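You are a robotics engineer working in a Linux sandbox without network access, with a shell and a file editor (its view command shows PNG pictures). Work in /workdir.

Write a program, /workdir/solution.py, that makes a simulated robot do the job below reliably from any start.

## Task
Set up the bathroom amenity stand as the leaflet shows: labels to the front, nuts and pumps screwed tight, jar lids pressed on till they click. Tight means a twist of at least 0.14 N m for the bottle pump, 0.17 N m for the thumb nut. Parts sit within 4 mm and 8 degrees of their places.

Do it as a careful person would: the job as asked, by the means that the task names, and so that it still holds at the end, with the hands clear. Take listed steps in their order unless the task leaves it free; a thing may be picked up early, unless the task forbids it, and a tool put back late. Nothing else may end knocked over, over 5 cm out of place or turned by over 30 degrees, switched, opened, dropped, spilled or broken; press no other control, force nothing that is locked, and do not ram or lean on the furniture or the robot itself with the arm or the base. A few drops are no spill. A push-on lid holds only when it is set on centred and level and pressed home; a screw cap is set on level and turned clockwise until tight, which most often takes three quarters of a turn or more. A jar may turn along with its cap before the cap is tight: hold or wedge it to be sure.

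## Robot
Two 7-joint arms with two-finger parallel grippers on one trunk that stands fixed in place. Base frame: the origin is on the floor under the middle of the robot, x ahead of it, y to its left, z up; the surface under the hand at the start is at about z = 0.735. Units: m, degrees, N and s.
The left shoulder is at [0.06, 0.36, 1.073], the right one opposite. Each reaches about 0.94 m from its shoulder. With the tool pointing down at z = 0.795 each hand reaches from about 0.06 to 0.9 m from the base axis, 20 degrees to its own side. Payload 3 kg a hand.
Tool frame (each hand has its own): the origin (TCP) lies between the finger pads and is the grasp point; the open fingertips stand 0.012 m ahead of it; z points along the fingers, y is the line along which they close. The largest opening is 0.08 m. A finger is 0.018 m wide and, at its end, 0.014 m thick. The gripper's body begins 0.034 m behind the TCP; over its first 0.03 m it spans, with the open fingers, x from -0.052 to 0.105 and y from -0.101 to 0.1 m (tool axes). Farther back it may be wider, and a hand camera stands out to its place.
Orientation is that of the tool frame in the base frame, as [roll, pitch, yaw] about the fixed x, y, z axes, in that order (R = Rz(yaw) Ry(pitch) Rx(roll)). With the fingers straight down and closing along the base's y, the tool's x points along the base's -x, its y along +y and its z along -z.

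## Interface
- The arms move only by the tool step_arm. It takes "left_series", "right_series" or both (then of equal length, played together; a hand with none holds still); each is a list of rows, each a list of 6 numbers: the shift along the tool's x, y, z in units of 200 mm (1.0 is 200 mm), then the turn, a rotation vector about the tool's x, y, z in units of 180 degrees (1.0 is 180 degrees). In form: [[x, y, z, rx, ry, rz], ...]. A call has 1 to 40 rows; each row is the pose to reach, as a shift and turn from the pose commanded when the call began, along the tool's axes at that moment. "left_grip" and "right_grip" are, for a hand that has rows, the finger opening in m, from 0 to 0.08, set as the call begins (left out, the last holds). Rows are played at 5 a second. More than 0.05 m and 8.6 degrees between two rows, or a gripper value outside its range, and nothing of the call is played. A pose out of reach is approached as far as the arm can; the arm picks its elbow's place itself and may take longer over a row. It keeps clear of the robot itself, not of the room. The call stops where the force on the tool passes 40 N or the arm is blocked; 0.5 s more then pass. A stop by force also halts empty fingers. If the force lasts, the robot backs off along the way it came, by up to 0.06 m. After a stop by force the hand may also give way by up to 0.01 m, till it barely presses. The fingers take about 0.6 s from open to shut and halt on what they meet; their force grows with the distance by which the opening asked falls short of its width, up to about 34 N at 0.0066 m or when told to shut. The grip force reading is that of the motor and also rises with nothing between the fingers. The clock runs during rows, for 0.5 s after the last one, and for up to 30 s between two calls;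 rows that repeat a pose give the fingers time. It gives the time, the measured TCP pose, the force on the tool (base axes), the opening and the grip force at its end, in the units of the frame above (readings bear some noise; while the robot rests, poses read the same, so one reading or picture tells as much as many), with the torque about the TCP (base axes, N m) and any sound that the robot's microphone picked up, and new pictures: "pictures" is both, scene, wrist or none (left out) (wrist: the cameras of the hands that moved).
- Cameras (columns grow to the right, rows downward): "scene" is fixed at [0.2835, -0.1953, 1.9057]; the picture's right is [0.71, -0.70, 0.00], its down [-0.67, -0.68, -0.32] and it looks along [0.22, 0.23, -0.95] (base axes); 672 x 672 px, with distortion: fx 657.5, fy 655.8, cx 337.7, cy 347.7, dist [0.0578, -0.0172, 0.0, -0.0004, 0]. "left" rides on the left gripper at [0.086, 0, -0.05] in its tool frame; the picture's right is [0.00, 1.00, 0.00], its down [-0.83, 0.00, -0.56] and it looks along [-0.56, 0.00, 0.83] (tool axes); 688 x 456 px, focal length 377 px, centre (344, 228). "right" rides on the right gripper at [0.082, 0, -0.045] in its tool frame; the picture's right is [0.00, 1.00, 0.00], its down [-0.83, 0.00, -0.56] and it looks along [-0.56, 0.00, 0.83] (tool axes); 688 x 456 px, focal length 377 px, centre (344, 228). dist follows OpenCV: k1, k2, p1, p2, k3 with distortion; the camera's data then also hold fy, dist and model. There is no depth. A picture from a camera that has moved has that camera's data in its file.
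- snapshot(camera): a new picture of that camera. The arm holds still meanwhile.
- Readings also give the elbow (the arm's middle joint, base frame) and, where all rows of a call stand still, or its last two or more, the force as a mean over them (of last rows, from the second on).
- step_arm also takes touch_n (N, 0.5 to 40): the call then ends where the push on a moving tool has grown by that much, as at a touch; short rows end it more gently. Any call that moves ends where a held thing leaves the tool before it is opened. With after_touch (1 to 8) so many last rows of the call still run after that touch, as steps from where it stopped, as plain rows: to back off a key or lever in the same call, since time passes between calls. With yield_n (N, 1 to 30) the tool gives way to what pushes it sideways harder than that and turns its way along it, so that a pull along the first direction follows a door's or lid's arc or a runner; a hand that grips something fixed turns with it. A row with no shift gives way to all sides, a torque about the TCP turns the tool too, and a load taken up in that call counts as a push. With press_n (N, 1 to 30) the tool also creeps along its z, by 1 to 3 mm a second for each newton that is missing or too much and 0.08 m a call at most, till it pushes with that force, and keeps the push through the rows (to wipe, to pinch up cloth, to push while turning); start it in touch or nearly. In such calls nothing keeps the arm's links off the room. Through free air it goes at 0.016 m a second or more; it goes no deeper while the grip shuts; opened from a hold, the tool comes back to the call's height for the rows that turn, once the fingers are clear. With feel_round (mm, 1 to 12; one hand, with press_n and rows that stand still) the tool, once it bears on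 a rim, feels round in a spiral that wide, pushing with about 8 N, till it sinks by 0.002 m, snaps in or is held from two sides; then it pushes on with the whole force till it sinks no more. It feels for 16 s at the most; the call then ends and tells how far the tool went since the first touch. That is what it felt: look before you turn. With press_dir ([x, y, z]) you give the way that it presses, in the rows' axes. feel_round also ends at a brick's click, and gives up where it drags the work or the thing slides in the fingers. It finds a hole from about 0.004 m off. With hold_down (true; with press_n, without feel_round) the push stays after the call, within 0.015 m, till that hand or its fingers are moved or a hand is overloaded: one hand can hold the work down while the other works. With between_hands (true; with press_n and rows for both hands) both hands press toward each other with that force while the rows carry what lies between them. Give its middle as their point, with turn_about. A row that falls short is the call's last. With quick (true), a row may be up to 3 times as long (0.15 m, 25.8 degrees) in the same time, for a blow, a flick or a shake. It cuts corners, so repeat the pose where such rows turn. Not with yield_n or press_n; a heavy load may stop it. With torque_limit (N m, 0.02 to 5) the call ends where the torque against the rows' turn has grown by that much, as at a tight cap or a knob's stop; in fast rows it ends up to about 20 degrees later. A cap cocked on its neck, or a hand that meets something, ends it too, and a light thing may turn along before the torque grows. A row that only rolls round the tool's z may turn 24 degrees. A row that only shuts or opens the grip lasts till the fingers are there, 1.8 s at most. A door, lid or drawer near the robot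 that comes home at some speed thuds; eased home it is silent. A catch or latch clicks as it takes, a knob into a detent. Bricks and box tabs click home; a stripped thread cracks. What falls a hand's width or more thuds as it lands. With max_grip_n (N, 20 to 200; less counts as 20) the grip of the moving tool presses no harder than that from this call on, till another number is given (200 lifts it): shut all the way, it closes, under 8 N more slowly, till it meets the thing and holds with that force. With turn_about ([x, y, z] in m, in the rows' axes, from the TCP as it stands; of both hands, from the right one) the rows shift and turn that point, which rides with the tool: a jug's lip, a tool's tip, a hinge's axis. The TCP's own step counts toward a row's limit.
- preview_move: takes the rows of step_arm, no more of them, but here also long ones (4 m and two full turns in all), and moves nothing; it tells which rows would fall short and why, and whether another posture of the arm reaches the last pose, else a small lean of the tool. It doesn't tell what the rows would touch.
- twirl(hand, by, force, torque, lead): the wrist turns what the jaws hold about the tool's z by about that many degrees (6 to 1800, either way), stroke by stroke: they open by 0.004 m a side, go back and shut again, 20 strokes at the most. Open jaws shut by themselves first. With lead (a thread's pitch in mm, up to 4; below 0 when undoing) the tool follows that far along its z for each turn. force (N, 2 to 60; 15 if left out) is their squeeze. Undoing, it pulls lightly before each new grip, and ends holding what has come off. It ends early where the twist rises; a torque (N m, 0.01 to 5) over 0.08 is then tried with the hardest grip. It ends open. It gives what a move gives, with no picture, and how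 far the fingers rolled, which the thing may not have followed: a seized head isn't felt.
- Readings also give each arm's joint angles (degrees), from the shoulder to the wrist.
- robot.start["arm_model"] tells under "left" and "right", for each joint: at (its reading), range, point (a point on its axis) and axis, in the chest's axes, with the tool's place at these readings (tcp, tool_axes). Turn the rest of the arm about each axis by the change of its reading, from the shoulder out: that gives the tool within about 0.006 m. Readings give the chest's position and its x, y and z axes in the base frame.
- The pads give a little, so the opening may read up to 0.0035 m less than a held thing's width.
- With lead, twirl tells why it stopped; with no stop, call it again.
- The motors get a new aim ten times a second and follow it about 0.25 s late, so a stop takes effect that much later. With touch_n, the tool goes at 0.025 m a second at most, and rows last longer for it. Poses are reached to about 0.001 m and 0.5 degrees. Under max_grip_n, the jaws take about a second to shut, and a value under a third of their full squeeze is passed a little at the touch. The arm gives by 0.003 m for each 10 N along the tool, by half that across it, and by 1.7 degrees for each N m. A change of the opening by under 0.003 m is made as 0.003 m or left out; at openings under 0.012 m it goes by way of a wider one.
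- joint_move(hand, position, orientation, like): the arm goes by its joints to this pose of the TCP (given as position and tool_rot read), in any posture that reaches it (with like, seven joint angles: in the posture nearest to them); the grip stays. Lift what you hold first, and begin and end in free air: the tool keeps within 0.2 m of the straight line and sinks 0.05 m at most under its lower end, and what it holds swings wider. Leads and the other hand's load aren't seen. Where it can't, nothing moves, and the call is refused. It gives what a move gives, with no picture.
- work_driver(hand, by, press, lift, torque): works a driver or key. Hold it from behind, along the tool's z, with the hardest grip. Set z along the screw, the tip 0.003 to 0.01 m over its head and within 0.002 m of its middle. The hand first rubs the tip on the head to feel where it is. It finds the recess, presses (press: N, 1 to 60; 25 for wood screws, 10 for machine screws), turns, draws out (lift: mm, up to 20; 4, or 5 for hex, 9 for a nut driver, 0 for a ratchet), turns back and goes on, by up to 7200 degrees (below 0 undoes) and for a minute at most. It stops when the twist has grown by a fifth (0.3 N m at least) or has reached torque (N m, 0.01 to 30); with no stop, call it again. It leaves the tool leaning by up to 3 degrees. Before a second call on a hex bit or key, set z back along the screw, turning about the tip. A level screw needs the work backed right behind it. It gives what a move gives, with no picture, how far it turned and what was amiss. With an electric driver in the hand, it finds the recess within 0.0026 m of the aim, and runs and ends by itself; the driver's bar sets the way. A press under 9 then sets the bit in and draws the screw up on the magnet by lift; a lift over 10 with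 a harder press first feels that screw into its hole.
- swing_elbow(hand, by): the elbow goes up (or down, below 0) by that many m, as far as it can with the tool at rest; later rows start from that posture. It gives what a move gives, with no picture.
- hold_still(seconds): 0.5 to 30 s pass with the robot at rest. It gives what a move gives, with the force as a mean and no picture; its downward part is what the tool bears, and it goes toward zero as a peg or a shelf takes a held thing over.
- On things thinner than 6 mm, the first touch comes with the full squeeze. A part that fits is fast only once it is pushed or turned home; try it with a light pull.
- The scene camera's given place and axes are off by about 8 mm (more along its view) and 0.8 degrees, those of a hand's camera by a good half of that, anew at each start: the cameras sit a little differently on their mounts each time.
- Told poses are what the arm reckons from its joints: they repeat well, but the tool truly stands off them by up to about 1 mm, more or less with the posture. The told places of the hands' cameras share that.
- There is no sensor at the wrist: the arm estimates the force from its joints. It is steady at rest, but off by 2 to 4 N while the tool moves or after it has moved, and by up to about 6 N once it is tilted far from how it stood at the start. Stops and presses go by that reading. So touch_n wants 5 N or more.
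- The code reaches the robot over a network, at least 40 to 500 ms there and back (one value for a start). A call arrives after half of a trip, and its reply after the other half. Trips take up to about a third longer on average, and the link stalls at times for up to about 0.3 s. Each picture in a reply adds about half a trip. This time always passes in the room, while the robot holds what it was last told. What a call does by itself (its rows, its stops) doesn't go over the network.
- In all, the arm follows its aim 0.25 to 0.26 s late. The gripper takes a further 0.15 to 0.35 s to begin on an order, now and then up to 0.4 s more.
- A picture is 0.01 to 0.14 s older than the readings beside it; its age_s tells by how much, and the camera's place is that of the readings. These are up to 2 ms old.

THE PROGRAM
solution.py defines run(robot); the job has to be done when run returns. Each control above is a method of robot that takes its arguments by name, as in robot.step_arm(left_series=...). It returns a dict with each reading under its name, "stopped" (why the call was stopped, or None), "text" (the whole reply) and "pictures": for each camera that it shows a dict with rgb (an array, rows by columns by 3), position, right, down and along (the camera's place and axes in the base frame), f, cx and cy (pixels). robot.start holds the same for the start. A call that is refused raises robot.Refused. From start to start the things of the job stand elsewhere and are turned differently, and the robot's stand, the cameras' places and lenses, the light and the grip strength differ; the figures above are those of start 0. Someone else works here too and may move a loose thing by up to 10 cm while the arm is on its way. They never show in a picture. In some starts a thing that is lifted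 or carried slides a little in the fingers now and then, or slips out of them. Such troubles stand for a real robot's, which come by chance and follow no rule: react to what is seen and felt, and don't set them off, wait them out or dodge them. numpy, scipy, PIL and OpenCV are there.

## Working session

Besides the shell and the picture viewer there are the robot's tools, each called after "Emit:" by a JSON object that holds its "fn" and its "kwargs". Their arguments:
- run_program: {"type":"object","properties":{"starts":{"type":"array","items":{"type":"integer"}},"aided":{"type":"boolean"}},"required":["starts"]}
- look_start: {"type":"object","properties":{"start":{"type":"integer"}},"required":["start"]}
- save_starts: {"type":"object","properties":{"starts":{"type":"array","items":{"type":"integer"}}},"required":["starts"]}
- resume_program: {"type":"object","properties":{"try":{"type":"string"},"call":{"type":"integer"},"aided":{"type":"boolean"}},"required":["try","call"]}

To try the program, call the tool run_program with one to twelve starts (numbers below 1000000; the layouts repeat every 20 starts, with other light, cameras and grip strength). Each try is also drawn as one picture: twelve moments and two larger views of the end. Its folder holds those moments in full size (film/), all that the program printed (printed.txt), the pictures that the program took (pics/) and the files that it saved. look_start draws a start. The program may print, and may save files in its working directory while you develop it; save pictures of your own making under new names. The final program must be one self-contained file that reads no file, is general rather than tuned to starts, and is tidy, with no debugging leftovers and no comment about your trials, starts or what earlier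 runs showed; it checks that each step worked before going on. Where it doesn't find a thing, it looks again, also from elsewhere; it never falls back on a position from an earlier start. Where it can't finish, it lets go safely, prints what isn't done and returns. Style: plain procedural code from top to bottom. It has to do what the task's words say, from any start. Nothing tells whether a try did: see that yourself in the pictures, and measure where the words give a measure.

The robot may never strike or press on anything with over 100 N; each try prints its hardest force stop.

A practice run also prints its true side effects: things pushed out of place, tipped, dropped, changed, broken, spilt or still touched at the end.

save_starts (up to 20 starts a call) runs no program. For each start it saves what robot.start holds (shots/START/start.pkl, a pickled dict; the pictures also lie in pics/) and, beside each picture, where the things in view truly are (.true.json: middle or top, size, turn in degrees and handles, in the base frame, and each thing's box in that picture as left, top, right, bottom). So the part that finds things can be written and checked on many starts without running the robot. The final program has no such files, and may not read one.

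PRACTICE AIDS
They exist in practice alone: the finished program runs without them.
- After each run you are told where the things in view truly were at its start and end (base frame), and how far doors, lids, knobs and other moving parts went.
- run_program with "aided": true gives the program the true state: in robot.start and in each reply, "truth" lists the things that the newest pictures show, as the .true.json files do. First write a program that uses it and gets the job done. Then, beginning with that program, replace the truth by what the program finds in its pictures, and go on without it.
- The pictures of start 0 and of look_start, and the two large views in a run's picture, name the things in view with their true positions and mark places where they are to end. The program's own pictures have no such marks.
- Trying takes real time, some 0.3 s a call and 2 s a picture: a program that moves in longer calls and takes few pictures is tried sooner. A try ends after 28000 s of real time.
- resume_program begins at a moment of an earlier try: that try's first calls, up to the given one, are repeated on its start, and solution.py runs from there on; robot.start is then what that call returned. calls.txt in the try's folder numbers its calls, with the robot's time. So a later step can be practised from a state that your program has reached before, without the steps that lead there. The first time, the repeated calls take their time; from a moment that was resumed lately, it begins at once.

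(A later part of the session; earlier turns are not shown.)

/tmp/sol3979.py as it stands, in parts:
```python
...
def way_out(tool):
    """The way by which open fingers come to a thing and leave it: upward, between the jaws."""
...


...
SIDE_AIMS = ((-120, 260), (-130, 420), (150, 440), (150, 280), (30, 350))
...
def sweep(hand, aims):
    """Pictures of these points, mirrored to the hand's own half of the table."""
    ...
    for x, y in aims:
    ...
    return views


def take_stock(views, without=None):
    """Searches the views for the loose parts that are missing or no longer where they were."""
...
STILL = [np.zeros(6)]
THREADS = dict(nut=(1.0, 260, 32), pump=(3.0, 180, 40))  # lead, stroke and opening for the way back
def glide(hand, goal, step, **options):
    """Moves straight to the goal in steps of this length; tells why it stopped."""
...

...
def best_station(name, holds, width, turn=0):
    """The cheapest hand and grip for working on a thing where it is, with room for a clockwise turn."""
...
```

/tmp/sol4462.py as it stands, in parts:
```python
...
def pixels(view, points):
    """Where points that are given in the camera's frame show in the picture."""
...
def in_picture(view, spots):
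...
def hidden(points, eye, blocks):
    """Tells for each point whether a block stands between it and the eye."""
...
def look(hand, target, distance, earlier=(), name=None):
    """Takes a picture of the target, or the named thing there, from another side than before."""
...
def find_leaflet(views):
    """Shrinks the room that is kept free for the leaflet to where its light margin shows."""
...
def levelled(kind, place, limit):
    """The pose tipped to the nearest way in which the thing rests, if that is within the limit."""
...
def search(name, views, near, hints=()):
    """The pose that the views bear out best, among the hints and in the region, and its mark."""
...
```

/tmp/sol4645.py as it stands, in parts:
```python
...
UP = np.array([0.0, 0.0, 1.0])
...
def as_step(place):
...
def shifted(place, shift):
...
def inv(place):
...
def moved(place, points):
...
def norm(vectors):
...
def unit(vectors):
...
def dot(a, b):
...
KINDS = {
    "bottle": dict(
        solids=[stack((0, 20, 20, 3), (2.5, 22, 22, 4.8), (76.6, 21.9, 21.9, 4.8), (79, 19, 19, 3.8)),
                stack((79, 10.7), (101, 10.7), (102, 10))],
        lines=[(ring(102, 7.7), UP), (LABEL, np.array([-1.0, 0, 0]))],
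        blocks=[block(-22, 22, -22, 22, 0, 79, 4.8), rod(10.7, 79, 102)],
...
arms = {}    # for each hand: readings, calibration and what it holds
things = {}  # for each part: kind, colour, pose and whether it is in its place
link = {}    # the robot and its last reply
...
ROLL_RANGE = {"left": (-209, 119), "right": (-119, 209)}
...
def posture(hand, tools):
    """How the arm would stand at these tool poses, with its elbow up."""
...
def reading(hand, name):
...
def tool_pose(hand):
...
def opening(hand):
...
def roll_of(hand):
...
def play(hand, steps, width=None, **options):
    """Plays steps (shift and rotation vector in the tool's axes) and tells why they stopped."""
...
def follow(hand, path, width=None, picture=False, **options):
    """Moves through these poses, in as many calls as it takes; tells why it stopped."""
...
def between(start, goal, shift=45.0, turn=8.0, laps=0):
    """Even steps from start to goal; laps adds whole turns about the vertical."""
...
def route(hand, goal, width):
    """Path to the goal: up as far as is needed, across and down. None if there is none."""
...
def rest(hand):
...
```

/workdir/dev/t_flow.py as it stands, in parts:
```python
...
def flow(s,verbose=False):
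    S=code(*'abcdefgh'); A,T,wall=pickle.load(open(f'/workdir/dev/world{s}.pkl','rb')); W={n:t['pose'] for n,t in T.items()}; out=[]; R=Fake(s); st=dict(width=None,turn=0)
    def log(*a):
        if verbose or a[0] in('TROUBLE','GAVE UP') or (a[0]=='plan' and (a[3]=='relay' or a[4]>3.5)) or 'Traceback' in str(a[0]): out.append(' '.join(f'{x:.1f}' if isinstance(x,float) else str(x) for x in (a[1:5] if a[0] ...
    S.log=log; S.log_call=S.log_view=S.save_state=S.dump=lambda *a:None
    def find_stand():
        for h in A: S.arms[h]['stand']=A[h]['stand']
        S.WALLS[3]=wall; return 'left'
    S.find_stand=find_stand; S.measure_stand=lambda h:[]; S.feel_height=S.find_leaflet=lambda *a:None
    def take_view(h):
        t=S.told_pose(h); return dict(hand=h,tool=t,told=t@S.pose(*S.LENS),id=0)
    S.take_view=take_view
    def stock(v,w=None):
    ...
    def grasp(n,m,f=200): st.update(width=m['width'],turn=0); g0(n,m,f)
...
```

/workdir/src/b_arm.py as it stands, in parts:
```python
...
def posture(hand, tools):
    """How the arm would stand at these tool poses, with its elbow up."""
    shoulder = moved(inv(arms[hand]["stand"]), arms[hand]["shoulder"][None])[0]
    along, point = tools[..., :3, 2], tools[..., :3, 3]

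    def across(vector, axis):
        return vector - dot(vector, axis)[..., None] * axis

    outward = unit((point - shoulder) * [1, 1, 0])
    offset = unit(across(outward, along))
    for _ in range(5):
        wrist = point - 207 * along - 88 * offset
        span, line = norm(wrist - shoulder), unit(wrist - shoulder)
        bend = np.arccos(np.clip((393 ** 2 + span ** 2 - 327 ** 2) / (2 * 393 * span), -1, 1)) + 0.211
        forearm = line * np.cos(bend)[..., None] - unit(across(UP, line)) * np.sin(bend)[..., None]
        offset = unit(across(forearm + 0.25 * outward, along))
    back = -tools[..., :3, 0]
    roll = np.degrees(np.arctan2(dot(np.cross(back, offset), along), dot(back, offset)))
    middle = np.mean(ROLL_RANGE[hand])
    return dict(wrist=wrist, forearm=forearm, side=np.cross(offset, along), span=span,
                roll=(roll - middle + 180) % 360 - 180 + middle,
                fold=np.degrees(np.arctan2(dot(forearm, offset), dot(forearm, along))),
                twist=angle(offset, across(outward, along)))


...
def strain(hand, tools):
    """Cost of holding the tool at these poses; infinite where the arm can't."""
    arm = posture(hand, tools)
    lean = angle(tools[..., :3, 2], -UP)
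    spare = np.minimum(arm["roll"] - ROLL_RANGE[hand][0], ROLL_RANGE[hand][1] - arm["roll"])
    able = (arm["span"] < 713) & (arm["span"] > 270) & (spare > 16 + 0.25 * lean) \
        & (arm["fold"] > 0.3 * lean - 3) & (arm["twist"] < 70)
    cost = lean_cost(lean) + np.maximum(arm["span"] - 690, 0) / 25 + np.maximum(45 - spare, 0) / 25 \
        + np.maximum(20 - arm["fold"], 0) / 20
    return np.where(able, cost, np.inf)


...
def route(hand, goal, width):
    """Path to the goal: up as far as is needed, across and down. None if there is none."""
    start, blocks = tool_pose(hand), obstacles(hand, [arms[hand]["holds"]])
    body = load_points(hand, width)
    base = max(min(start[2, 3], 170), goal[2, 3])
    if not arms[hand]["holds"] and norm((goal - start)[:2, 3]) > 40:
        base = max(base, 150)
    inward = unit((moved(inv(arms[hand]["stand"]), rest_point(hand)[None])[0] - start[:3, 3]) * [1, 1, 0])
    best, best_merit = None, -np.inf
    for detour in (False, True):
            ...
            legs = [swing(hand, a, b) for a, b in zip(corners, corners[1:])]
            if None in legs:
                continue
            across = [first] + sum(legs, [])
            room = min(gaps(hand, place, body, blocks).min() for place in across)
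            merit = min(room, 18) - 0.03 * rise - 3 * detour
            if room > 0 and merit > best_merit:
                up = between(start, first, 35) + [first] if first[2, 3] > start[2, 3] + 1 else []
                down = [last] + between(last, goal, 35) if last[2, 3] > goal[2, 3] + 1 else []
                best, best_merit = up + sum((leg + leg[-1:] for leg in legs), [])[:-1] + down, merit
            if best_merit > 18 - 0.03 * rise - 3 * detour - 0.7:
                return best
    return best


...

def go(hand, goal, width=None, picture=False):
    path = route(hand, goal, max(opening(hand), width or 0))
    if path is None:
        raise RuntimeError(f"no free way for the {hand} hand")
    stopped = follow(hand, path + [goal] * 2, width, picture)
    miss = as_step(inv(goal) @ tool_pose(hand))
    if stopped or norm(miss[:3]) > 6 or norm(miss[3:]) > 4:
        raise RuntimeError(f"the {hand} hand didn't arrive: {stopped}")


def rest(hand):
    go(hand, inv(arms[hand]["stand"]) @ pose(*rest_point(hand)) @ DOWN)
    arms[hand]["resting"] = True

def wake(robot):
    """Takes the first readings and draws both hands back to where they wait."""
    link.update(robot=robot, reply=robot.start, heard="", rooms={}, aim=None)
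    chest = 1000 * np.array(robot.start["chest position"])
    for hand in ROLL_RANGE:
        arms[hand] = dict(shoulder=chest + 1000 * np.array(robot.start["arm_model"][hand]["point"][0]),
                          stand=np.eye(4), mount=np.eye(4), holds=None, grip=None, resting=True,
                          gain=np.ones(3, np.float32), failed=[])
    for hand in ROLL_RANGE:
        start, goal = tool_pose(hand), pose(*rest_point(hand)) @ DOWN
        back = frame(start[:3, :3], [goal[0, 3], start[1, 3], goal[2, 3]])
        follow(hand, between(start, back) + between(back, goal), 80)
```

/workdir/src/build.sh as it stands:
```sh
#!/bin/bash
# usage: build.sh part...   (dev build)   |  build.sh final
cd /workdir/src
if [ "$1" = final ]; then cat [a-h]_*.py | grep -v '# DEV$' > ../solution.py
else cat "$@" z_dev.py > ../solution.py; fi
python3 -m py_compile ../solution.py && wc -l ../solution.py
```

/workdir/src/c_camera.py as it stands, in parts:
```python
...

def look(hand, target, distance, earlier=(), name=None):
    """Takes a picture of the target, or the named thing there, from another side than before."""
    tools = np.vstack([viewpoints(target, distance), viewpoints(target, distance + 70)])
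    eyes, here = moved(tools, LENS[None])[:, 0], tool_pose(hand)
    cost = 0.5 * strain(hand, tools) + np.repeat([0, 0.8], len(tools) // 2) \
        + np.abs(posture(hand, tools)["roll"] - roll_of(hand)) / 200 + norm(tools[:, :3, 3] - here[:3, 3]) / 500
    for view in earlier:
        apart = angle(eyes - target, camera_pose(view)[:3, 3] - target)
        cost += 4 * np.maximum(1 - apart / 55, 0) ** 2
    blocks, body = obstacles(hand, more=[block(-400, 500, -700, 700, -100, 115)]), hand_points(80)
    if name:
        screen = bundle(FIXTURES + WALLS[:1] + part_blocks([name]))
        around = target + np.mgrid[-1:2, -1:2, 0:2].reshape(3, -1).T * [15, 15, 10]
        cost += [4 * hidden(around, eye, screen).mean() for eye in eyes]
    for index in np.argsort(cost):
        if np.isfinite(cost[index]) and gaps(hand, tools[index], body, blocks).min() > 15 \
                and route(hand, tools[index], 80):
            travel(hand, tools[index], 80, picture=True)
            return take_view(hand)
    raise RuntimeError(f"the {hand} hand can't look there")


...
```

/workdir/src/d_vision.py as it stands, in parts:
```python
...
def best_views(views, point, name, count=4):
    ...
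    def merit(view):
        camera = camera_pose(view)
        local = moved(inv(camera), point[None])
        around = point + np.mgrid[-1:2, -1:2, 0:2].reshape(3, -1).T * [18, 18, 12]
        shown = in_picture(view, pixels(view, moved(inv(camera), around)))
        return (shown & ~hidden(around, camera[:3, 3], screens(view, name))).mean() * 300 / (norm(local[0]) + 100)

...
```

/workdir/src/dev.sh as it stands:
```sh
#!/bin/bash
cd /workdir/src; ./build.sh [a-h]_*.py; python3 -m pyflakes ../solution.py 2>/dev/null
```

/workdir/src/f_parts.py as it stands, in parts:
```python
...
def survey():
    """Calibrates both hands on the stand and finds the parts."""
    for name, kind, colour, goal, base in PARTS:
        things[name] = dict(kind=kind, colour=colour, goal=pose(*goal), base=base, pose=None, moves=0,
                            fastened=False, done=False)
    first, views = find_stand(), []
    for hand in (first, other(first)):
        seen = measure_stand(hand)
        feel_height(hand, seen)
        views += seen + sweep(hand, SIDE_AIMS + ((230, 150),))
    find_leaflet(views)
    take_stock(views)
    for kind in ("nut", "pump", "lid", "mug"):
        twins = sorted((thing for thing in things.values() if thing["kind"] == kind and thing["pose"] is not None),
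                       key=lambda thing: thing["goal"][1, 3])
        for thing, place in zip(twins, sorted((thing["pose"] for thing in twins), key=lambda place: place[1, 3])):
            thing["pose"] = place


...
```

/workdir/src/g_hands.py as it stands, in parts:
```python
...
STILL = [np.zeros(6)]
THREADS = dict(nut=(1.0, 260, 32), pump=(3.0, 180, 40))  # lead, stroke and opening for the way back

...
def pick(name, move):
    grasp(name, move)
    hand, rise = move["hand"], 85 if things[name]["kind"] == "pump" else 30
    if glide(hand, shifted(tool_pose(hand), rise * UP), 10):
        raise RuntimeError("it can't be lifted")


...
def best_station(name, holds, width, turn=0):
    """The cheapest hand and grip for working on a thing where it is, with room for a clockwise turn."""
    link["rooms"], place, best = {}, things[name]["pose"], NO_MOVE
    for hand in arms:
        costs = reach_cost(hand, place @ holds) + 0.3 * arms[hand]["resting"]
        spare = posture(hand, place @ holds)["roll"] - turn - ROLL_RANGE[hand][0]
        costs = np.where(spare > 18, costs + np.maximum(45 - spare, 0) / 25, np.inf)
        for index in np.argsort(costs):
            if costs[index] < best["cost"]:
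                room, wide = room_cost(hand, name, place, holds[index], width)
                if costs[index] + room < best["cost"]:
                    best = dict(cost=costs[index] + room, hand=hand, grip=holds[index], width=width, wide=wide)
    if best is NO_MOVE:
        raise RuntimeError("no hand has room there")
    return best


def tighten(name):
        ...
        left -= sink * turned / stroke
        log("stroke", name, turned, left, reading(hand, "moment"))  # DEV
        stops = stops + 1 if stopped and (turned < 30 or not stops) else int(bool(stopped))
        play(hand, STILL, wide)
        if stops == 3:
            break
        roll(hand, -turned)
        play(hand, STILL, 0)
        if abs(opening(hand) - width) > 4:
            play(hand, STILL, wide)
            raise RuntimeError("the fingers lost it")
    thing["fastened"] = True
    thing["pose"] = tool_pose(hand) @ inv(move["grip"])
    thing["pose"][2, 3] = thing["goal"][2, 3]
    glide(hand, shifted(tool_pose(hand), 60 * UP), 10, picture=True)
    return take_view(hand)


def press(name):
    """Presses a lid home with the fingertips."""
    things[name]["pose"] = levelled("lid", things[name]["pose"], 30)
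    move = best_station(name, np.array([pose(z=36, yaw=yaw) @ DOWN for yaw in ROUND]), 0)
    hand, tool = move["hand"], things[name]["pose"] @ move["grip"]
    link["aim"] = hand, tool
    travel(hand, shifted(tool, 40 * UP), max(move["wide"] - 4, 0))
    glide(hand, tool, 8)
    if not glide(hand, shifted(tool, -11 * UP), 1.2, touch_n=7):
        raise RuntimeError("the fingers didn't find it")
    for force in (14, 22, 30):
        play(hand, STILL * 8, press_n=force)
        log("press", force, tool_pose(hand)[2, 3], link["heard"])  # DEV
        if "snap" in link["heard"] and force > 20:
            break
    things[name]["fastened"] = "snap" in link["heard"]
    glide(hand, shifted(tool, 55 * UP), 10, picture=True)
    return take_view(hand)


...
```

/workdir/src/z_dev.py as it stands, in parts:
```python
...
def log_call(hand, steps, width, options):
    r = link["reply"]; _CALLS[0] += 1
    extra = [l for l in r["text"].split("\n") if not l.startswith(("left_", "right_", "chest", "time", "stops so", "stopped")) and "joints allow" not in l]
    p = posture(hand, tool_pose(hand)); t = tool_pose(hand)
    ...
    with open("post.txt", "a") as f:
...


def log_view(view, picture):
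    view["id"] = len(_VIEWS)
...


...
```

```bash
cd /workdir; cat > /tmp/ed.py <<'E'
import re,sys
def sub(f,a,b,n=1):
    p=f'/workdir/src/{f}'; import glob; p=glob.glob(p+'*.py')[0]; s=open(p).read()
    assert s.count(a)>=1,(f,a[:60]); assert n==0 or s.count(a)==n,(f,a[:60],s.count(a))
    open(p,'w').write(s.replace(a,b))
def fn(f,name,new):
    import glob; p=glob.glob(f'/workdir/src/{f}*.py')[0]; s=open(p).read()
    m=re.search(r'^def '+name+r'\(.*?(?=^\S|\Z)',s[s.index('def '+name+'(') if s.startswith('def '+name+'(') else s.index('\ndef '+name+'(')+1:].replace('def '+name,'def '+name,1),re.S|re.M) if 0 else None
    i=s.index('\ndef '+name+'(')+1; m=re.search(r'\n\S',s[i+4:]); j=i+4+m.start()+1 if m else len(s)
    tail=s[i:j]; gap=tail[len(tail.rstrip('\n')):]
    open(p,'w').write(s[:i]+(new.strip('\n')+gap if new.strip() else '')+s[j:])
E
cp /tmp/ed.py dev/ed.py; cat > /tmp/e1.py <<'E'
import sys; sys.path.insert(0,'/workdir/dev')
from ed import *
sub('b','''    middle = np.mean(ROLL_RANGE[hand])
    return dict(wrist=wrist, forearm=forearm, side=np.cross(offset, along), span=span,
''','''    middle, side, level = np.mean(ROLL_RANGE[hand]), np.cross(offset, along), unit(np.cross(UP, forearm))
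    return dict(wrist=wrist, forearm=forearm, side=side, span=span,
                wring=np.degrees(np.arctan2(dot(np.cross(side, level), forearm), dot(side, level))),
''')
sub('b','(spare > 16 + 0.25 * lean)','(spare > 10 + 0.15 * lean)')
fn('b','roll','''
def roll(hand, degrees, shift=(0, 0, 0), rate=23.5, **options):
    """Turns the tool about its own axis, clockwise as seen from behind, and shifts it along its axes."""
    count = max(1, int(np.ceil(abs(degrees) / rate)))
    return play(hand, np.arange(1, count + 1)[:, None] / count * np.r_[shift, 0, 0, degrees], **options)


def square_elbow(hand):
    """Brings an elbow that has drifted sideways back up, in small swings that leave the tool in place."""
    for _ in range(6):
        joints, arm = np.array(reading(hand, "joint angles")), posture(hand, tool_pose(hand))
        if abs(joints[2]) < 10:
            break
        sign = 1 if hand == "left" else -1
        square = np.array([joints[0] + joints[2] * np.cos(np.radians(joints[1])), joints[1], 0, joints[3],
                           sign * arm["wring"], joints[5], sign * arm["roll"]])
        like = joints + (square - joints) * min(1, 20 / abs(joints[2]))
        link["reply"] = link["robot"].joint_move(hand=hand, position=reading(hand, "position"),
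                                                 orientation=reading(hand, "tool_rot"), like=like.tolist())
        log_elbow(hand, joints, square)  # DEV
        if abs(reading(hand, "joint angles")[2] - joints[2]) < 3:
            break
''')
sub('b','"""Path to the goal: up as far as is needed, across and down. None if there is none."""','"""The way to the goal in two parts: up as far as is needed and across, then down. Or None."""')
sub('b','''                down = [last] + between(last, goal, 35) if last[2, 3] > goal[2, 3] + 1 else []
                best, best_merit = up + sum((leg + leg[-1:] for leg in legs), [])[:-1] + down, merit
''','''                down = between(last, goal, 35) + [goal]
                best, best_merit = (up + sum((leg + leg[-1:] for leg in legs), [])[:-1], down), merit
''')
fn('b','go','''
def go(hand, goal, width=None, picture=False):
    way = route(hand, goal, max(opening(hand), width or 0))
    if way is None:
        raise RuntimeError(f"no free way for the {hand} hand")
    stopped = follow(hand, way[0], width)
    if not stopped:
        square_elbow(hand)
        stopped = follow(hand, way[1], picture=picture)
    miss = as_step(inv(goal) @ tool_pose(hand))
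    if stopped or norm(miss[:3]) > 6 or norm(miss[3:]) > 4:
        raise RuntimeError(f"the {hand} hand didn't arrive: {stopped}")
''')
sub('b','''between(back, goal), 80)
''','''between(back, goal), 80)
        square_elbow(hand)
''')
sub('c','''def look(hand, target, distance, earlier=(), name=None):
    """Takes a picture of the target, or the named thing there, from another side than before."""''','''def look(hand, target, distance, earlier=(), name=None, toward=np.zeros(3)):
    """Takes a picture of the target, or the named thing there, from another side than before.

    toward is a way in which the camera should face.
    """''')
sub('c','''    for view in earlier:
''','''    cost -= 8 * unit(target - eyes) @ toward
    for view in earlier:
''')
sub('c','''        around = target + np.mgrid[-1:2, -1:2, 0:2].reshape(3, -1).T * [15, 15, 10]
        cost += [4 * hidden(around, eye, screen).mean() for eye in eyes]''','''        probes = target + np.mgrid[-1:2, -1:2, 0:2].reshape(3, -1).T * [15, 15, 10]
        cost += [4 * hidden(probes, eye, screen).mean() for eye in eyes]''')
sub('d','''        around = point + np.mgrid[-1:2, -1:2, 0:2].reshape(3, -1).T * [18, 18, 12]
        shown = in_picture(view, pixels(view, moved(inv(camera), around)))
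        return (shown & ~hidden(around, camera''','''        probes = point + np.mgrid[-1:2, -1:2, 0:2].reshape(3, -1).T * [18, 18, 12]
        shown = in_picture(view, pixels(view, moved(inv(camera), probes)))
        return (shown & ~hidden(probes, camera''')
sub('f','''    first, views = find_stand(), []
''','''    first, views, backdrops = find_stand(), [], []
''')
sub('f','''        views += seen + sweep(hand, SIDE_AIMS + ((230, 150),))
    find_leaflet(views)
    take_stock(views)
''','''        aim = np.array([240, 110 if hand == "left" else -110, 0])
        backdrops.append(look(hand, aim, 340, toward=np.array([0.6, 0, -0.8])))
        views += seen + sweep(hand, SIDE_AIMS)
    find_leaflet(backdrops)
    take_stock(views + backdrops)
''')
sub('g','THREADS = dict(nut=(1.0, 260, 32),','THREADS = dict(nut=(1.0, 245, 32),')
sub('g','''shifted(tool_pose(hand), rise * UP), 10):''','''shifted(tool_pose(hand), rise * UP), 5, touch_n=14):''')
fn('g','release','''
def withdraw(hand):
    """Draws the open fingers away from a thing; gives a picture of it."""
    tool = tool_pose(hand)
    if glide(hand, shifted(tool, 60 * way_out(tool)), 5, picture=True, touch_n=11):
        glide(hand, tool, 3, touch_n=9)
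        raise RuntimeError("the fingers are caught")
    return take_view(hand)


def release(hand, wide):
    """Lets go of the held thing; gives a picture of it."""
    arm = arms[hand]
    things[arm["holds"]]["pose"] = tool_pose(hand) @ inv(arm["grip"])
    arm.update(holds=None, grip=None)
    play(hand, STILL, wide)
    return withdraw(hand)
''')
sub('g','''    """The cheapest hand and grip for working on a thing where it is, with room for a clockwise turn."""''','''    """The cheapest hand and grip for working on a thing where it is, with room for a clockwise turn."""''')
sub('g','''costs = np.where(spare > 18, costs + np.maximum(45 - spare, 0) / 25, np.inf)''','''costs = np.where(spare > 10, costs + np.maximum(30 - spare, 0) / 25, np.inf)''')
fn('g','tighten','''
def clear_nozzle(hand):
    """Turns the jaws round a pump to where they have room to open wider than its nozzle reaches."""
    across = tool_pose(hand)[:3, 1]
    turns = np.degrees(np.arctan2(across[1], across[0])) + np.array([-360, -180, 0, 180, 360])
    able = np.abs(roll_of(hand) - turns - np.mean(ROLL_RANGE[hand])) < 150
    roll(hand, min(turns[able], key=abs))
    play(hand, STILL, 62)


def tighten(name):
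    """Screws a cap down, stroke by stroke, till it no longer turns."""
    thing, kind = things[name], things[name]["kind"]
    lead, stroke, wide = THREADS[kind]
    thing["pose"] = levelled(kind, thing["pose"], 30)
    usual, width, _ = KINDS[kind]["grips"][0]
    holds = np.array([grip for grip, _, _ in KINDS[kind]["grips"] if norm((grip - usual)[:3, 2:].ravel()) < 0.01])
    move = best_station(name, holds, width, stroke + 25)
    hand = move["hand"]
    grasp(name, move, 26)
    arms[hand]["holds"], home = None, tool_pose(hand)
    drop, ahead, stops = max(thing["pose"][2, 3] - thing["goal"][2, 3], 0) + 0.5, 0, 0
    for count in range(int((drop + 2) / lead * 360 / stroke) + 6):
        if count:
            play(hand, STILL, 0)
        start, turn = tool_pose(hand), max(stroke - ahead, 25)
        sink = np.clip(drop - (home - start)[2, 3], 0, lead * turn / 360)
        stopped = abs(opening(hand) - width) > 4 \\
            or roll(hand, turn, (0, 0, sink), 8 if stops else 23.5, torque_limit=0.28 if stops else 0.38)
        turned = (as_step(inv(start) @ tool_pose(hand))[5] + 60) % 360 - 60
        shut = mean_moment(hand)  # DEV
        play(hand, STILL, wide)
        log("stroke", name, bool(stopped), turned, (home - start)[2, 3], drop, "twist", shut - mean_moment(hand))  # DEV
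        ahead += turned
        stops = stops + 1 if stopped and turned < 30 else int(bool(stopped))
        if stops == 3:
            break
        if ahead > stroke - 3:
            ahead -= stroke
            roll(hand, -stroke, (inv(tool_pose(hand)) @ home)[:3, 3] * [1, 1, 0])
    probe_twist(hand, name, ahead, stroke, wide)  # DEV
    thing.update(fastened=True, pose=tool_pose(hand) @ inv(move["grip"]))
    thing["pose"][2, 3] = thing["goal"][2, 3]
    if kind == "pump":
        clear_nozzle(hand)
    return withdraw(hand)
''')
sub('g','''    glide(hand, shifted(tool, 55 * UP), 10, picture=True)
    return take_view(hand)
''','''    return withdraw(hand)
''')
sub('h','''    for hand in arms:
        if not arms[hand]["resting"]:
            rest(hand)
''','''    for hand in arms:
        try:
            if not arms[hand]["resting"]:
                rest(hand)
        except (RuntimeError, robot.Refused) as trouble:
            print("Not back at rest:", trouble)
''')
sub('z','''def log_view(''','''def log_elbow(hand, before, square):
    after = np.array(reading(hand, "joint angles"))
    log("  e", hand[0], before.round(), "->", after.round(), "want", square.round(), link["reply"]["stopped"] or "")


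def mean_moment(hand):
    link["reply"] = link["robot"].hold_still(seconds=0.6)
    return reading(hand, "moment")[2]


def probe_twist(hand, name, ahead, stroke, wide):
    if name not in ("right thumb nut", "shower gel pump"):
        return
    if ahead > stroke - 100:
        roll(hand, -stroke); ahead -= stroke
    for force in (20, 200):
        for limit in (0.2, 0.3, 0.4, 0.5, 0.6):
            play(hand, STILL, 0, max_grip_n=force); start = tool_pose(hand); g = reading(hand, "gripper_force")
            stopped = roll(hand, 24, rate=3, torque_limit=limit); m0 = reading(hand, "moment")[2]
            turned = as_step(inv(start) @ tool_pose(hand))[5]; shut = mean_moment(hand)
            play(hand, STILL, wide); free = mean_moment(hand)
            log("probe", name, "grip", g, "limit", limit, bool(stopped), turned, "twist", m0 - free, shut - free, link["heard"])
            roll(hand, -turned)


def log_view(''')
sub('z','''and "joints allow" not in l]''','''and "joints allow" not in l and "hardest press" not in l]''')
E
python3 /tmp/e1.py; cat >> dev/fake.py <<'E'
    def joint_move(s,**k): return s.r
    def hold_still(s,**k): return s.r
E
sed -i "s/S.log=log; /S.log=log; S.log_elbow=S.probe_twist=lambda *a:None; /" dev/t_flow.py; src/dev.sh; cd dev; OMP_NUM_THREADS=1 python3 t_flow.py 1 | cut -c1-1500
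```

```text
1918 ../solution.py
1 [ 686. -171.] cpu 37 sim 1591: locking bar right relay 2.0; body lotion pump left final 4.4; The stand is set up.
```

```bash
cd /workdir; cat > /tmp/e1.py <<'E'
import sys; sys.path.insert(0,'/workdir/dev')
from ed import *
sub('g','''        start, turn = tool_pose(hand), max(stroke - ahead, 25)
''','''        if abs(opening(hand) - width) > 4:
            play(hand, STILL, wide)
            raise RuntimeError("the fingers lost it")
        start, turn = tool_pose(hand), max(stroke - ahead, 25)
''')
sub('g','''        stopped = abs(opening(hand) - width) > 4 \\
            or roll(''','''        stopped = roll(''')
E
python3 /tmp/e1.py; src/dev.sh
```

```text
1920 ../solution.py
```

Emit:
{"fn": "run_program", "kwargs": {"starts": [154,141,104,109,112,118,120]}}

```text
start 154: the program ran to its end; ended at 2901 s after 1260 calls; force stops 0; side effects: none; picture: runs/012_start154/film.png
truly, at the start (base frame, m): tooth mug middle [0.697, -0.307, 0.783], turned -87.0 degrees; tooth mug middle [0.746, -0.416, 0.783], turned 173.0 degrees; cotton bud jar middle [0.622, -0.325, 0.77], turned -90.0 degrees; cotton pad jar middle [0.622, -0.403, 0.77], turned -90.0 degrees; soap dish middle [0.538, 0.176, 0.756], turned 81.0 degrees; small sign middle [0.62, -0.475, 0.781], turned 0.0 degrees; shampoo bottle middle [0.636, 0.347, 0.795], turned -53.0 degrees; shower gel bottle middle [0.661, 0.242, 0.795], turned -60.0 degrees; body lotion bottle middle [0.632, 0.172, 0.795], turned -90.0 degrees; locking bar middle [0.74, -0.07, 0.76], turned -90.0 degrees; soap bar middle [0.517, -0.496, 0.757], turned -55.0 degrees; bottle pump middle [0.725, 0.315, 0.807], turned -90.0 degrees; bottle pump middle [0.725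, 0.253, 0.807], turned -90.0 degrees; bottle pump middle [0.725, 0.191, 0.807], turned -90.0 degrees; thumb nut middle [0.541, 0.322, 0.752], turned 110.0 degrees; thumb nut middle [0.53, 0.275, 0.752], turned -90.0 degrees
truly, at the end (base frame, m): tooth mug middle [0.541, 0.078, 0.791], turned -45.0 degrees; tooth mug middle [0.54, 0.008, 0.791], turned 178.0 degrees; cotton bud jar middle [0.54, -0.057, 0.778], turned -133.0 degrees; cotton pad jar middle [0.54, -0.12, 0.778], turned -163.0 degrees; soap dish middle [0.54, -0.202, 0.764], turned 90.0 degrees; small sign middle [0.632, -0.209, 0.789], turned 90.0 degrees; shampoo bottle middle [0.63, 0.037, 0.803], turned -88.0 degrees; shower gel bottle middle [0.63, -0.028, 0.803], turned -91.0 degrees; body lotion bottle middle [0.63, -0.093, 0.803], turned -88.0 degrees; locking bar middle [0.63, -0.028, 0.837], turned -90.0 degrees; soap bar middle [0.541, -0.202, 0.773], turned 90.0 degrees; bottle pump middle [0.625, 0.038, 0.824], turned -94.0 degrees; bottle pump middle [0.625, -0.028, 0.824], turned -86.0 degrees; bottle pump middle [0.625, -0.093, 0.824], turned -82.0 degrees; thumb nut middle [0.63, 0.087, 0.849], turned 73.0 degrees; thumb nut middle [0.63, -0.143, 0.849], turned 115.0 degrees
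gave up soap the soap can't be brought into its place
Not done: soap

start 141: the program ran to its end; ended at 2982 s after 1426 calls; force stops 0; side effects: none; picture: runs/012_start141/film.png
truly, at the start (base frame, m): tooth mug middle [0.804, -0.436, 0.783], turned -109.0 degrees; tooth mug middle [0.847, -0.526, 0.783], turned 139.0 degrees; cotton bud jar middle [0.722, -0.425, 0.77], turned -90.0 degrees; cotton pad jar middle [0.722, -0.503, 0.77], turned -90.0 degrees; soap dish middle [0.577, 0.09, 0.756], turned -106.0 degrees; small sign middle [0.72, -0.575, 0.781], turned 0.0 degrees; shampoo bottle middle [0.733, 0.25, 0.795], turned 140.0 degrees; shower gel bottle middle [0.732, 0.146, 0.795], turned -90.0 degrees; body lotion bottle middle [0.732, 0.072, 0.795], turned -90.0 degrees; locking bar middle [0.84, -0.17, 0.76], turned -90.0 degrees; soap bar middle [0.605, -0.569, 0.757], turned -12.0 degrees; bottle pump middle [0.825, 0.215, 0.807], turned -90.0 degrees; bottle pump middle [0.825, 0.153, 0.807], turned -90.0 degrees; bottle pump middle [0.825, 0.091, 0.807], turned -90.0 degrees; thumb nut middle [0.637, 0.248, 0.752], turned 50.0 degrees; thumb nut middle [0.63, 0.175, 0.752], turned -90.0 degrees
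truly, at the end (base frame, m): tooth mug middle [0.804, -0.437, 0.783], turned -109.0 degrees; tooth mug middle [0.847, -0.527, 0.783], turned 139.0 degrees; cotton bud jar middle [0.722, -0.425, 0.77], turned -90.0 degrees; cotton pad jar middle [0.722, -0.503, 0.77], turned -90.0 degrees; soap dish middle [0.577, 0.09, 0.756], turned -106.0 degrees; small sign middle [0.72, -0.575, 0.781], turned 0.0 degrees; shampoo bottle middle [0.754, -0.069, 0.803], turned -95.0 degrees; shower gel bottle middle [0.749, -0.133, 0.803], turned -95.0 degrees; body lotion bottle middle [0.744, -0.198, 0.803], turned -94.0 degrees; locking bar middle [0.75, -0.133, 0.837], turned -95.0 degrees; soap bar middle [0.605, -0.569, 0.757], turned -12.0 degrees; bottle pump middle [0.749, -0.068, 0.824], turned -96.0 degrees; bottle pump middle [0.744, -0.131, 0.833], turned -109.0 degrees; bottle pump middle [0.833, -0.035, 0.799], turned 166.0 degrees; thumb nut middle [0.759, -0.018, 0.849], turned -10.0 degrees; thumb nut middle [0.74, -0.248, 0.849], turned 26.0 degrees
gave up shampoo pump the fingers are caught
gave up shower gel pump the shower gel pump can't be brought into its place
gave up body lotion pump the body lotion pump can't be brought into its place
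Stopped: the body lotion pump can't be brought into its place
Not done: shampoo pump, shower gel pump, body lotion pump, sign, blue jar, pink jar, blue jar's lid, pink jar's lid, right mug, left mug, soap dish, soap

start 104: the program ran to its end; ended at 3015 s after 1277 calls; force stops 0; side effects: none; picture: runs/012_start104/film.png
truly, at the start (base frame, m): tooth mug middle [0.768, -0.29, 0.783], turned 106.0 degrees; tooth mug middle [0.712, -0.403, 0.783], turned -110.0 degrees; cotton bud jar middle [0.622, -0.275, 0.77], turned -90.0 degrees; cotton pad jar middle [0.629, -0.341, 0.77], turned 100.0 degrees; soap dish middle [0.53, 0.245, 0.756], turned -90.0 degrees; small sign middle [0.62, -0.425, 0.781], turned 0.0 degrees; shampoo bottle middle [0.655, 0.404, 0.795], turned 91.0 degrees; shower gel bottle middle [0.627, 0.323, 0.795], turned -64.0 degrees; body lotion bottle middle [0.599, 0.228, 0.795], turned 91.0 degrees; locking bar middle [0.74, -0.02, 0.76], turned -90.0 degrees; soap bar middle [0.521, -0.462, 0.755], turned 114.0 degrees; bottle pump middle [0.725, 0.365, 0.807], turned -90.0 degrees; bottle pump middle [0.725, 0.303, 0.807], turned -90.0 degrees; bottle pump middle [0.725, 0.241, 0.807], turned -90.0 degrees; thumb nut middle [0.541, 0.391, 0.752], turned -56.0 degrees; thumb nut middle [0.53, 0.325, 0.752], turned -90.0 degrees
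truly, at the end (base frame, m): tooth mug middle [0.542, 0.129, 0.791], turned -96.0 degrees; tooth mug middle [0.542, 0.058, 0.791], turned 98.0 degrees; cotton bud jar middle [0.542, -0.009, 0.778], turned 152.0 degrees; cotton pad jar middle [0.541, -0.07, 0.778], turned 42.0 degrees; soap dish middle [0.542, -0.152, 0.764], turned -90.0 degrees; small sign middle [0.631, -0.157, 0.789], turned -90.0 degrees; shampoo bottle middle [0.631, 0.087, 0.803], turned -90.0 degrees; shower gel bottle middle [0.632, 0.022, 0.803], turned -92.0 degrees; body lotion bottle middle [0.631, -0.043, 0.803], turned -88.0 degrees; locking bar middle [0.632, 0.022, 0.837], turned -90.0 degrees; soap bar middle [0.415, 0.0, 0.748], turned -89.0 degrees; bottle pump middle [0.626, 0.087, 0.824], turned -94.0 degrees; bottle pump middle [0.627, 0.022, 0.824], turned -89.0 degrees; bottle pump middle [0.627, -0.044, 0.824], turned -81.0 degrees; thumb nut middle [0.632, 0.137, 0.849], turned -99.0 degrees; thumb nut middle [0.631, -0.093, 0.849], turned -166.0 degrees
gave up soap the soap can't be brought into its place
Not done: soap

start 109: the program did not end by itself; ended at 37468 s after 42396 calls; force stops 0; side effects: none; picture: runs/012_start109/film.png
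truly, at the start (base frame, m): tooth mug middle [0.763, -0.355, 0.783], turned 98.0 degrees; tooth mug middle [0.711, -0.504, 0.783], turned -86.0 degrees; cotton bud jar middle [0.614, -0.371, 0.77], turned 90.0 degrees; cotton pad jar middle [0.622, -0.453, 0.77], turned -90.0 degrees; soap dish middle [0.462, 0.135, 0.756], turned 82.0 degrees; small sign middle [0.62, -0.525, 0.781], turned 0.0 degrees; shampoo bottle middle [0.601, 0.303, 0.795], turned -133.0 degrees; shower gel bottle middle [0.632, 0.196, 0.795], turned -90.0 degrees; body lotion bottle middle [0.568, 0.165, 0.795], turned 76.0 degrees; locking bar middle [0.74, -0.12, 0.76], turned -90.0 degrees; soap bar middle [0.469, -0.524, 0.757], turned 150.0 degrees; bottle pump middle [0.725, 0.265, 0.807], turned -90.0 degrees; bottle pump middle [0.725, 0.203, 0.807], turned -90.0 degrees; bottle pump middle [0.725, 0.141, 0.807], turned -90.0 degrees; thumb nut middle [0.53, 0.28, 0.752], turned -90.0 degrees; thumb nut middle [0.53, 0.225, 0.752], turned -90.0 degrees
truly, at the end (base frame, m): tooth mug middle [0.763, -0.355, 0.783], turned 98.0 degrees; tooth mug middle [0.711, -0.504, 0.783], turned -86.0 degrees; cotton bud jar middle [0.614, -0.371, 0.77], turned 90.0 degrees; cotton pad jar middle [0.622, -0.453, 0.77], turned -90.0 degrees; soap dish middle [0.459, 0.135, 0.755], turned 83.0 degrees; small sign middle [0.62, -0.525, 0.781], turned 0.0 degrees; shampoo bottle middle [0.63, -0.015, 0.803], turned -90.0 degrees; shower gel bottle middle [0.629, -0.079, 0.803], turned -90.0 degrees; body lotion bottle middle [0.629, -0.145, 0.803], turned -91.0 degrees; locking bar middle [0.629, -0.079, 0.837], turned -90.0 degrees; soap bar middle [0.469, -0.524, 0.757], turned 150.0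 degrees; bottle pump middle [0.725, 0.265, 0.807], turned -90.0 degrees; bottle pump middle [0.725, 0.203, 0.807], turned -90.0 degrees; bottle pump middle [0.725, 0.141, 0.807], turned -90.0 degrees; thumb nut middle [0.63, 0.035, 0.849], turned -109.0 degrees; thumb nut middle [0.628, -0.195, 0.849], turned 88.0 degrees

start 112: the program ran to its end; ended at 4077 s after 1763 calls; force stops 0; side effects: none; picture: runs/012_start112/film.png
truly, at the start (base frame, m): tooth mug middle [0.743, -0.211, 0.783], turned 22.0 degrees; tooth mug middle [0.808, -0.312, 0.783], turned 92.0 degrees; cotton bud jar middle [0.672, -0.225, 0.77], turned -90.0 degrees; cotton pad jar middle [0.672, -0.303, 0.77], turned -90.0 degrees; soap dish middle [0.499, 0.24, 0.753], turned -92.0 degrees; small sign middle [0.67, -0.375, 0.781], turned 0.0 degrees; shampoo bottle middle [0.644, 0.266, 0.795], turned -162.0 degrees; shower gel bottle middle [0.651, 0.36, 0.795], turned 1.0 degrees; body lotion bottle middle [0.712, 0.262, 0.795], turned -96.0 degrees; locking bar middle [0.79, 0.03, 0.76], turned -90.0 degrees; soap bar middle [0.527, -0.389, 0.757], turned -3.0 degrees; bottle pump middle [0.775, 0.415, 0.807], turned -90.0 degrees; bottle pump middle [0.775, 0.353, 0.807], turned -90.0 degrees; bottle pump middle [0.775, 0.291, 0.807], turned -90.0 degrees; thumb nut middle [0.58, 0.43, 0.752], turned -90.0 degrees; thumb nut middle [0.58, 0.375, 0.752], turned -90.0 degrees
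truly, at the end (base frame, m): tooth mug middle [0.593, 0.179, 0.791], turned -165.0 degrees; tooth mug middle [0.592, 0.108, 0.791], turned 123.0 degrees; cotton bud jar middle [0.592, 0.043, 0.778], turned -117.0 degrees; cotton pad jar middle [0.591, -0.019, 0.778], turned -83.0 degrees; soap dish middle [0.591, -0.102, 0.764], turned -90.0 degrees; small sign middle [0.68, -0.107, 0.789], turned 91.0 degrees; shampoo bottle middle [0.682, 0.137, 0.803], turned -88.0 degrees; shower gel bottle middle [0.682, 0.072, 0.803], turned -92.0 degrees; body lotion bottle middle [0.681, 0.007, 0.803], turned -88.0 degrees; locking bar middle [0.682, 0.071, 0.837], turned -90.0 degrees; soap bar middle [0.466, -0.001, 0.748], turned -90.0 degrees; bottle pump middle [0.677, 0.137, 0.824], turned -94.0 degrees; bottle pump middle [0.677, 0.072, 0.824], turned -88.0 degrees; bottle pump middle [0.676, 0.006, 0.824], turned -83.0 degrees; thumb nut middle [0.682, 0.187, 0.849], turned -131.0 degrees; thumb nut middle [0.681, -0.043, 0.849], turned -105.0 degrees
gave up locking bar the locking bar can't be brought into its place
gave up soap the soap can't be brought into its place
Not done: locking bar, soap

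start 118: the program ran to its end; ended at 1685 s after 802 calls; force stops 3, the hardest at 49 N; side effects: none; picture: runs/012_start118/film.png
truly, at the start (base frame, m): tooth mug middle [0.835, -0.349, 0.783], turned -68.0 degrees; tooth mug middle [0.837, -0.486, 0.783], turned -59.0 degrees; cotton bud jar middle [0.722, -0.325, 0.77], turned -90.0 degrees; cotton pad jar middle [0.736, -0.408, 0.77], turned 21.0 degrees; soap dish middle [0.63, 0.195, 0.756], turned -90.0 degrees; small sign middle [0.72, -0.475, 0.781], turned 0.0 degrees; shampoo bottle middle [0.736, 0.354, 0.795], turned 92.0 degrees; shower gel bottle middle [0.732, 0.246, 0.795], turned -90.0 degrees; body lotion bottle middle [0.701, 0.171, 0.795], turned 83.0 degrees; locking bar middle [0.84, -0.07, 0.76], turned -90.0 degrees; soap bar middle [0.596, -0.495, 0.757], turned -134.0 degrees; bottle pump middle [0.825, 0.315, 0.807], turned -90.0 degrees; bottle pump middle [0.825, 0.253, 0.807], turned -90.0 degrees; bottle pump middle [0.825, 0.191, 0.807], turned -90.0 degrees; thumb nut middle [0.63, 0.33, 0.752], turned -90.0 degrees; thumb nut middle [0.622, 0.287, 0.752], turned 82.0 degrees
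truly, at the end (base frame, m): tooth mug middle [0.835, -0.349, 0.783], turned -68.0 degrees; tooth mug middle [0.837, -0.486, 0.783], turned -59.0 degrees; cotton bud jar middle [0.729, -0.336, 0.77], turned -90.0 degrees; cotton pad jar middle [0.736, -0.408, 0.77], turned 21.0 degrees; soap dish middle [0.63, 0.195, 0.756], turned -90.0 degrees; small sign middle [0.72, -0.475, 0.781], turned 0.0 degrees; shampoo bottle middle [0.555, -0.072, 0.803], turned -57.0 degrees; shower gel bottle middle [0.59, -0.127, 0.803], turned -57.0 degrees; body lotion bottle middle [0.626, -0.181, 0.803], turned -57.0 degrees; locking bar middle [0.59, -0.128, 0.837], turned -57.0 degrees; soap bar middle [0.596, -0.495, 0.757], turned -134.0 degrees; bottle pump middle [0.79, 0.143, 0.757], turned 67.0 degrees; bottle pump middle [0.825, 0.253, 0.807], turned -90.0 degrees; bottle pump middle [0.825, 0.191, 0.807], turned -90.0 degrees; thumb nut middle [0.528, -0.031, 0.849], turned -35.0 degrees; jar lid middle [0.659, -0.382, 0.753], turned -45.0 degrees
gave up left thumb nut the left thumb nut can't be brought into its place
gave up right thumb nut the fingers are caught
gave up shampoo pump the shampoo pump can't be brought into its place
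Stopped: the shampoo pump can't be brought into its place
Not done: left thumb nut, right thumb nut, shampoo pump, shower gel pump, body lotion pump, sign, blue jar, pink jar, blue jar's lid, pink jar's lid, right mug, left mug, soap dish, soap

start 120: the program ran to its end; ended at 3055 s after 1344 calls; force stops 0; side effects: none; picture: runs/012_start120/film.png
truly, at the start (base frame, m): tooth mug middle [0.724, -0.26, 0.783], turned 33.0 degrees; tooth mug middle [0.731, -0.362, 0.783], turned -169.0 degrees; cotton bud jar middle [0.622, -0.275, 0.77], turned -90.0 degrees; cotton pad jar middle [0.622, -0.353, 0.77], turned -90.0 degrees; soap dish middle [0.429, 0.22, 0.752], turned 155.0 degrees; small sign middle [0.62, -0.425, 0.781], turned 0.0 degrees; shampoo bottle middle [0.771, 0.441, 0.79], turned 147.0 degrees; shower gel bottle middle [0.592, 0.34, 0.795], turned -126.0 degrees; body lotion bottle middle [0.578, 0.245, 0.795], turned -76.0 degrees; locking bar middle [0.74, -0.02, 0.76], turned -90.0 degrees; soap bar middle [0.52, -0.466, 0.753], turned -8.0 degrees; bottle pump middle [0.725, 0.365, 0.807], turned -90.0 degrees; bottle pump middle [0.725, 0.303, 0.807], turned -90.0 degrees; bottle pump middle [0.725, 0.241, 0.807], turned -90.0 degrees; thumb nut middle [0.53, 0.38, 0.752], turned -90.0 degrees; thumb nut middle [0.53, 0.325, 0.752], turned -90.0 degrees
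truly, at the end (base frame, m): tooth mug middle [0.543, 0.129, 0.791], turned 132.0 degrees; tooth mug middle [0.543, 0.059, 0.791], turned -10.0 degrees; cotton bud jar middle [0.542, -0.006, 0.778], turned -113.0 degrees; cotton pad jar middle [0.543, -0.069, 0.778], turned 134.0 degrees; soap dish middle [0.542, -0.151, 0.764], turned 90.0 degrees; small sign middle [0.629, -0.157, 0.789], turned 90.0 degrees; shampoo bottle middle [0.632, 0.088, 0.803], turned -88.0 degrees; shower gel bottle middle [0.632, 0.023, 0.803], turned -92.0 degrees; body lotion bottle middle [0.632, -0.042, 0.803], turned -90.0 degrees; locking bar middle [0.633, 0.023, 0.837], turned -90.0 degrees; soap bar middle [0.534, -0.391, 0.762], turned -18.0 degrees; bottle pump middle [0.627, 0.089, 0.824], turned -94.0 degrees; bottle pump middle [0.627, 0.023, 0.824], turned -87.0 degrees; bottle pump middle [0.627, -0.042, 0.824], turned -86.0 degrees; thumb nut middle [0.632, 0.138, 0.849], turned -117.0 degrees; thumb nut middle [0.417, -0.042, 0.746], turned -179.0 degrees
gave up right thumb nut the right thumb nut can't be brought into its place
gave up soap the soap can't be brought into its place
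Not done: right thumb nut, soap
```

```bash
cd /workdir; for s in 154 141 104 109 112 118 120; do echo "== $s"; grep -E "TROUBLE|GAVE|leaflet|^real" runs/012_start$s/log.txt | cut -c1-110 | uniq -c | head -22; done; tail -5 runs/012_start109/log.txt | cut -c1-250; grep -n "=====" runs/012_start109/log.txt
```

```text
== 154
      1 leaflet 0.494 [236.    10.     0.     1.57  29.97  -5.86]
      1 TROUBLE soap dish it doesn't go into its seat
      1 GAVE UP soap the soap can't be brought into its place
      1 real 3897.206 cpu 378.037
== 141
      1 leaflet 0.474 [228.  70.   0.   0.  30.   0.]
      1 TROUBLE shower gel bottle it can't be lifted
      2 TROUBLE shampoo pump it can't be lifted
      1 GAVE UP shampoo pump the fingers are caught
      9 TROUBLE shower gel pump it can't be lifted
      1 GAVE UP shower gel pump the shower gel pump can't be brought into its place
      1 TROUBLE body lotion pump it doesn't go into its seat
      9 TROUBLE body lotion pump it isn't to be seen
      1 GAVE UP body lotion pump the body lotion pump can't be brought into its place
      1 real 3835.423 cpu 275.982
== 104
      1 leaflet 0.492 [216.  85.   0.   0.  30.   0.]
      1 TROUBLE sign it doesn't go into its seat
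      1 TROUBLE sign it has been moved
      1 GAVE UP soap the soap can't be brought into its place
      1 real 3869.173 cpu 439.936
== 109
      1 leaflet 0.507 [260.   -30.     0.    -1.05  29.99   3.91]
== 112
      1 leaflet 0.499 [240.    75.     0.    -1.57  29.97   5.86]
      9 TROUBLE locking bar it isn't to be seen
      1 GAVE UP locking bar the locking bar can't be brought into its place
      1 TROUBLE pink jar it has been moved
      1 GAVE UP soap the soap can't be brought into its place
      1 real 4814.218 cpu 562.267
== 118
      1 leaflet 0.498 [264.   -50.     0.    -0.52  30.     1.95]
      1 TROUBLE locking bar the fingers didn't find it
      1 TROUBLE left thumb nut the fingers lost it
      1 TROUBLE left thumb nut it can't be lifted
      7 TROUBLE left thumb nut it isn't to be seen
      1 GAVE UP left thumb nut the left thumb nut can't be brought into its place
      1 TROUBLE right thumb nut the left hand didn't arrive: stopped in row 2 (left hand): the force on the tool passe
      1 GAVE UP right thumb nut the fingers are caught
      9 TROUBLE shampoo pump no grip has room
      1 GAVE UP shampoo pump the shampoo pump can't be brought into its place
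      1 real 2043.963 cpu 206.08
== 120
      1 leaflet 0.505 [252.   -65.     0.     2.09  29.95  -7.82]
      2 TROUBLE shampoo bottle the fingers didn't find it
      2 TROUBLE shampoo bottle no free way for the left hand
      1 TROUBLE shampoo bottle the fingers didn't find it
      1 TROUBLE shampoo bottle the left hand didn't arrive: stopped in row 16 (left hand): the held thing left the too
      1 TROUBLE right thumb nut it has been moved
      1 TROUBLE right thumb nut the left hand didn't arrive: stopped in row 5 (left hand): the held thing left the too
      1 GAVE UP right thumb nut the right thumb nut can't be brought into its place
      1 TROUBLE sign it doesn't go into its seat
      1 TROUBLE soap the right hand didn't arrive: stopped in row 6 (right hand): the held thing left the tool; the co
      9 TROUBLE soap no grip has room
      1 GAVE UP soap the soap can't be brought into its place
      1 real 3984.842 cpu 416.118
  c42280 r t37463.5 n18 w80  [ 43.4 -74.9 262.4] [-0. -0. -1.] W 79.9 F [2.7, -2.5, -1.7] q [-47, 97, 110, 108, -90, 112, -209] model 54 -108  ['right hand out of reach, approached as far as the arm can: row 1 (row 1: joint 2, 7 at its end (1 is at t
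  c42281 r t37464.4 n18 w80  [ 43.4 -74.9 262.4] [-0. -0. -1.] W 79.9 F [2.8, -2.4, -1.8] q [-47, 97, 110, 108, -90, 112, -209] model 54 -108  ['right hand out of reach, approached as far as the arm can: row 1 (row 1: joint 2, 7 at its end (1 is at t
  c42282 r t37465.2 n18 w80  [ 43.4 -74.9 262.4] [-0. -0. -1.] W 79.9 F [2.7, -2.4, -1.8] q [-47, 97, 110, 108, -90, 112, -209] model 54 -108  ['right hand out of reach, approached as far as the arm can: row 1 (row 1: joint 2, 7 at its end (1 is at t
  c42283 r t37466.1 n18 w80  [ 43.4 -74.9 262.4] [-0. -0. -1.] W 79.9 F [2.8, -2.4, -1.7] q [-47, 97, 110, 108, -90, 112, -209] model 54 -108  ['right hand out of reach, approached as far as the arm can: row 1 (row 1: joint 2, 7 at its end (1 is at t
  c42284 r t37466.9 n18 w80  [ 43.4 -74.9 262.4] [-0. -0. -1.] W 79.9 F [2.7, -2.3, -1.8] q [-47, 97, 110, 108, -90, 112, -209] model 54 -108  ['right hand out of reach, approached as far as the arm can: row 1 (row 1: joint 2, 7 at its end (1 is at t
137:===== shampoo bottle 244.2
172:===== shower gel bottle 299.0
204:===== body lotion bottle 342.7
244:===== locking bar 404.0
284:===== left thumb nut 480.5
390:===== right thumb nut 691.6
```

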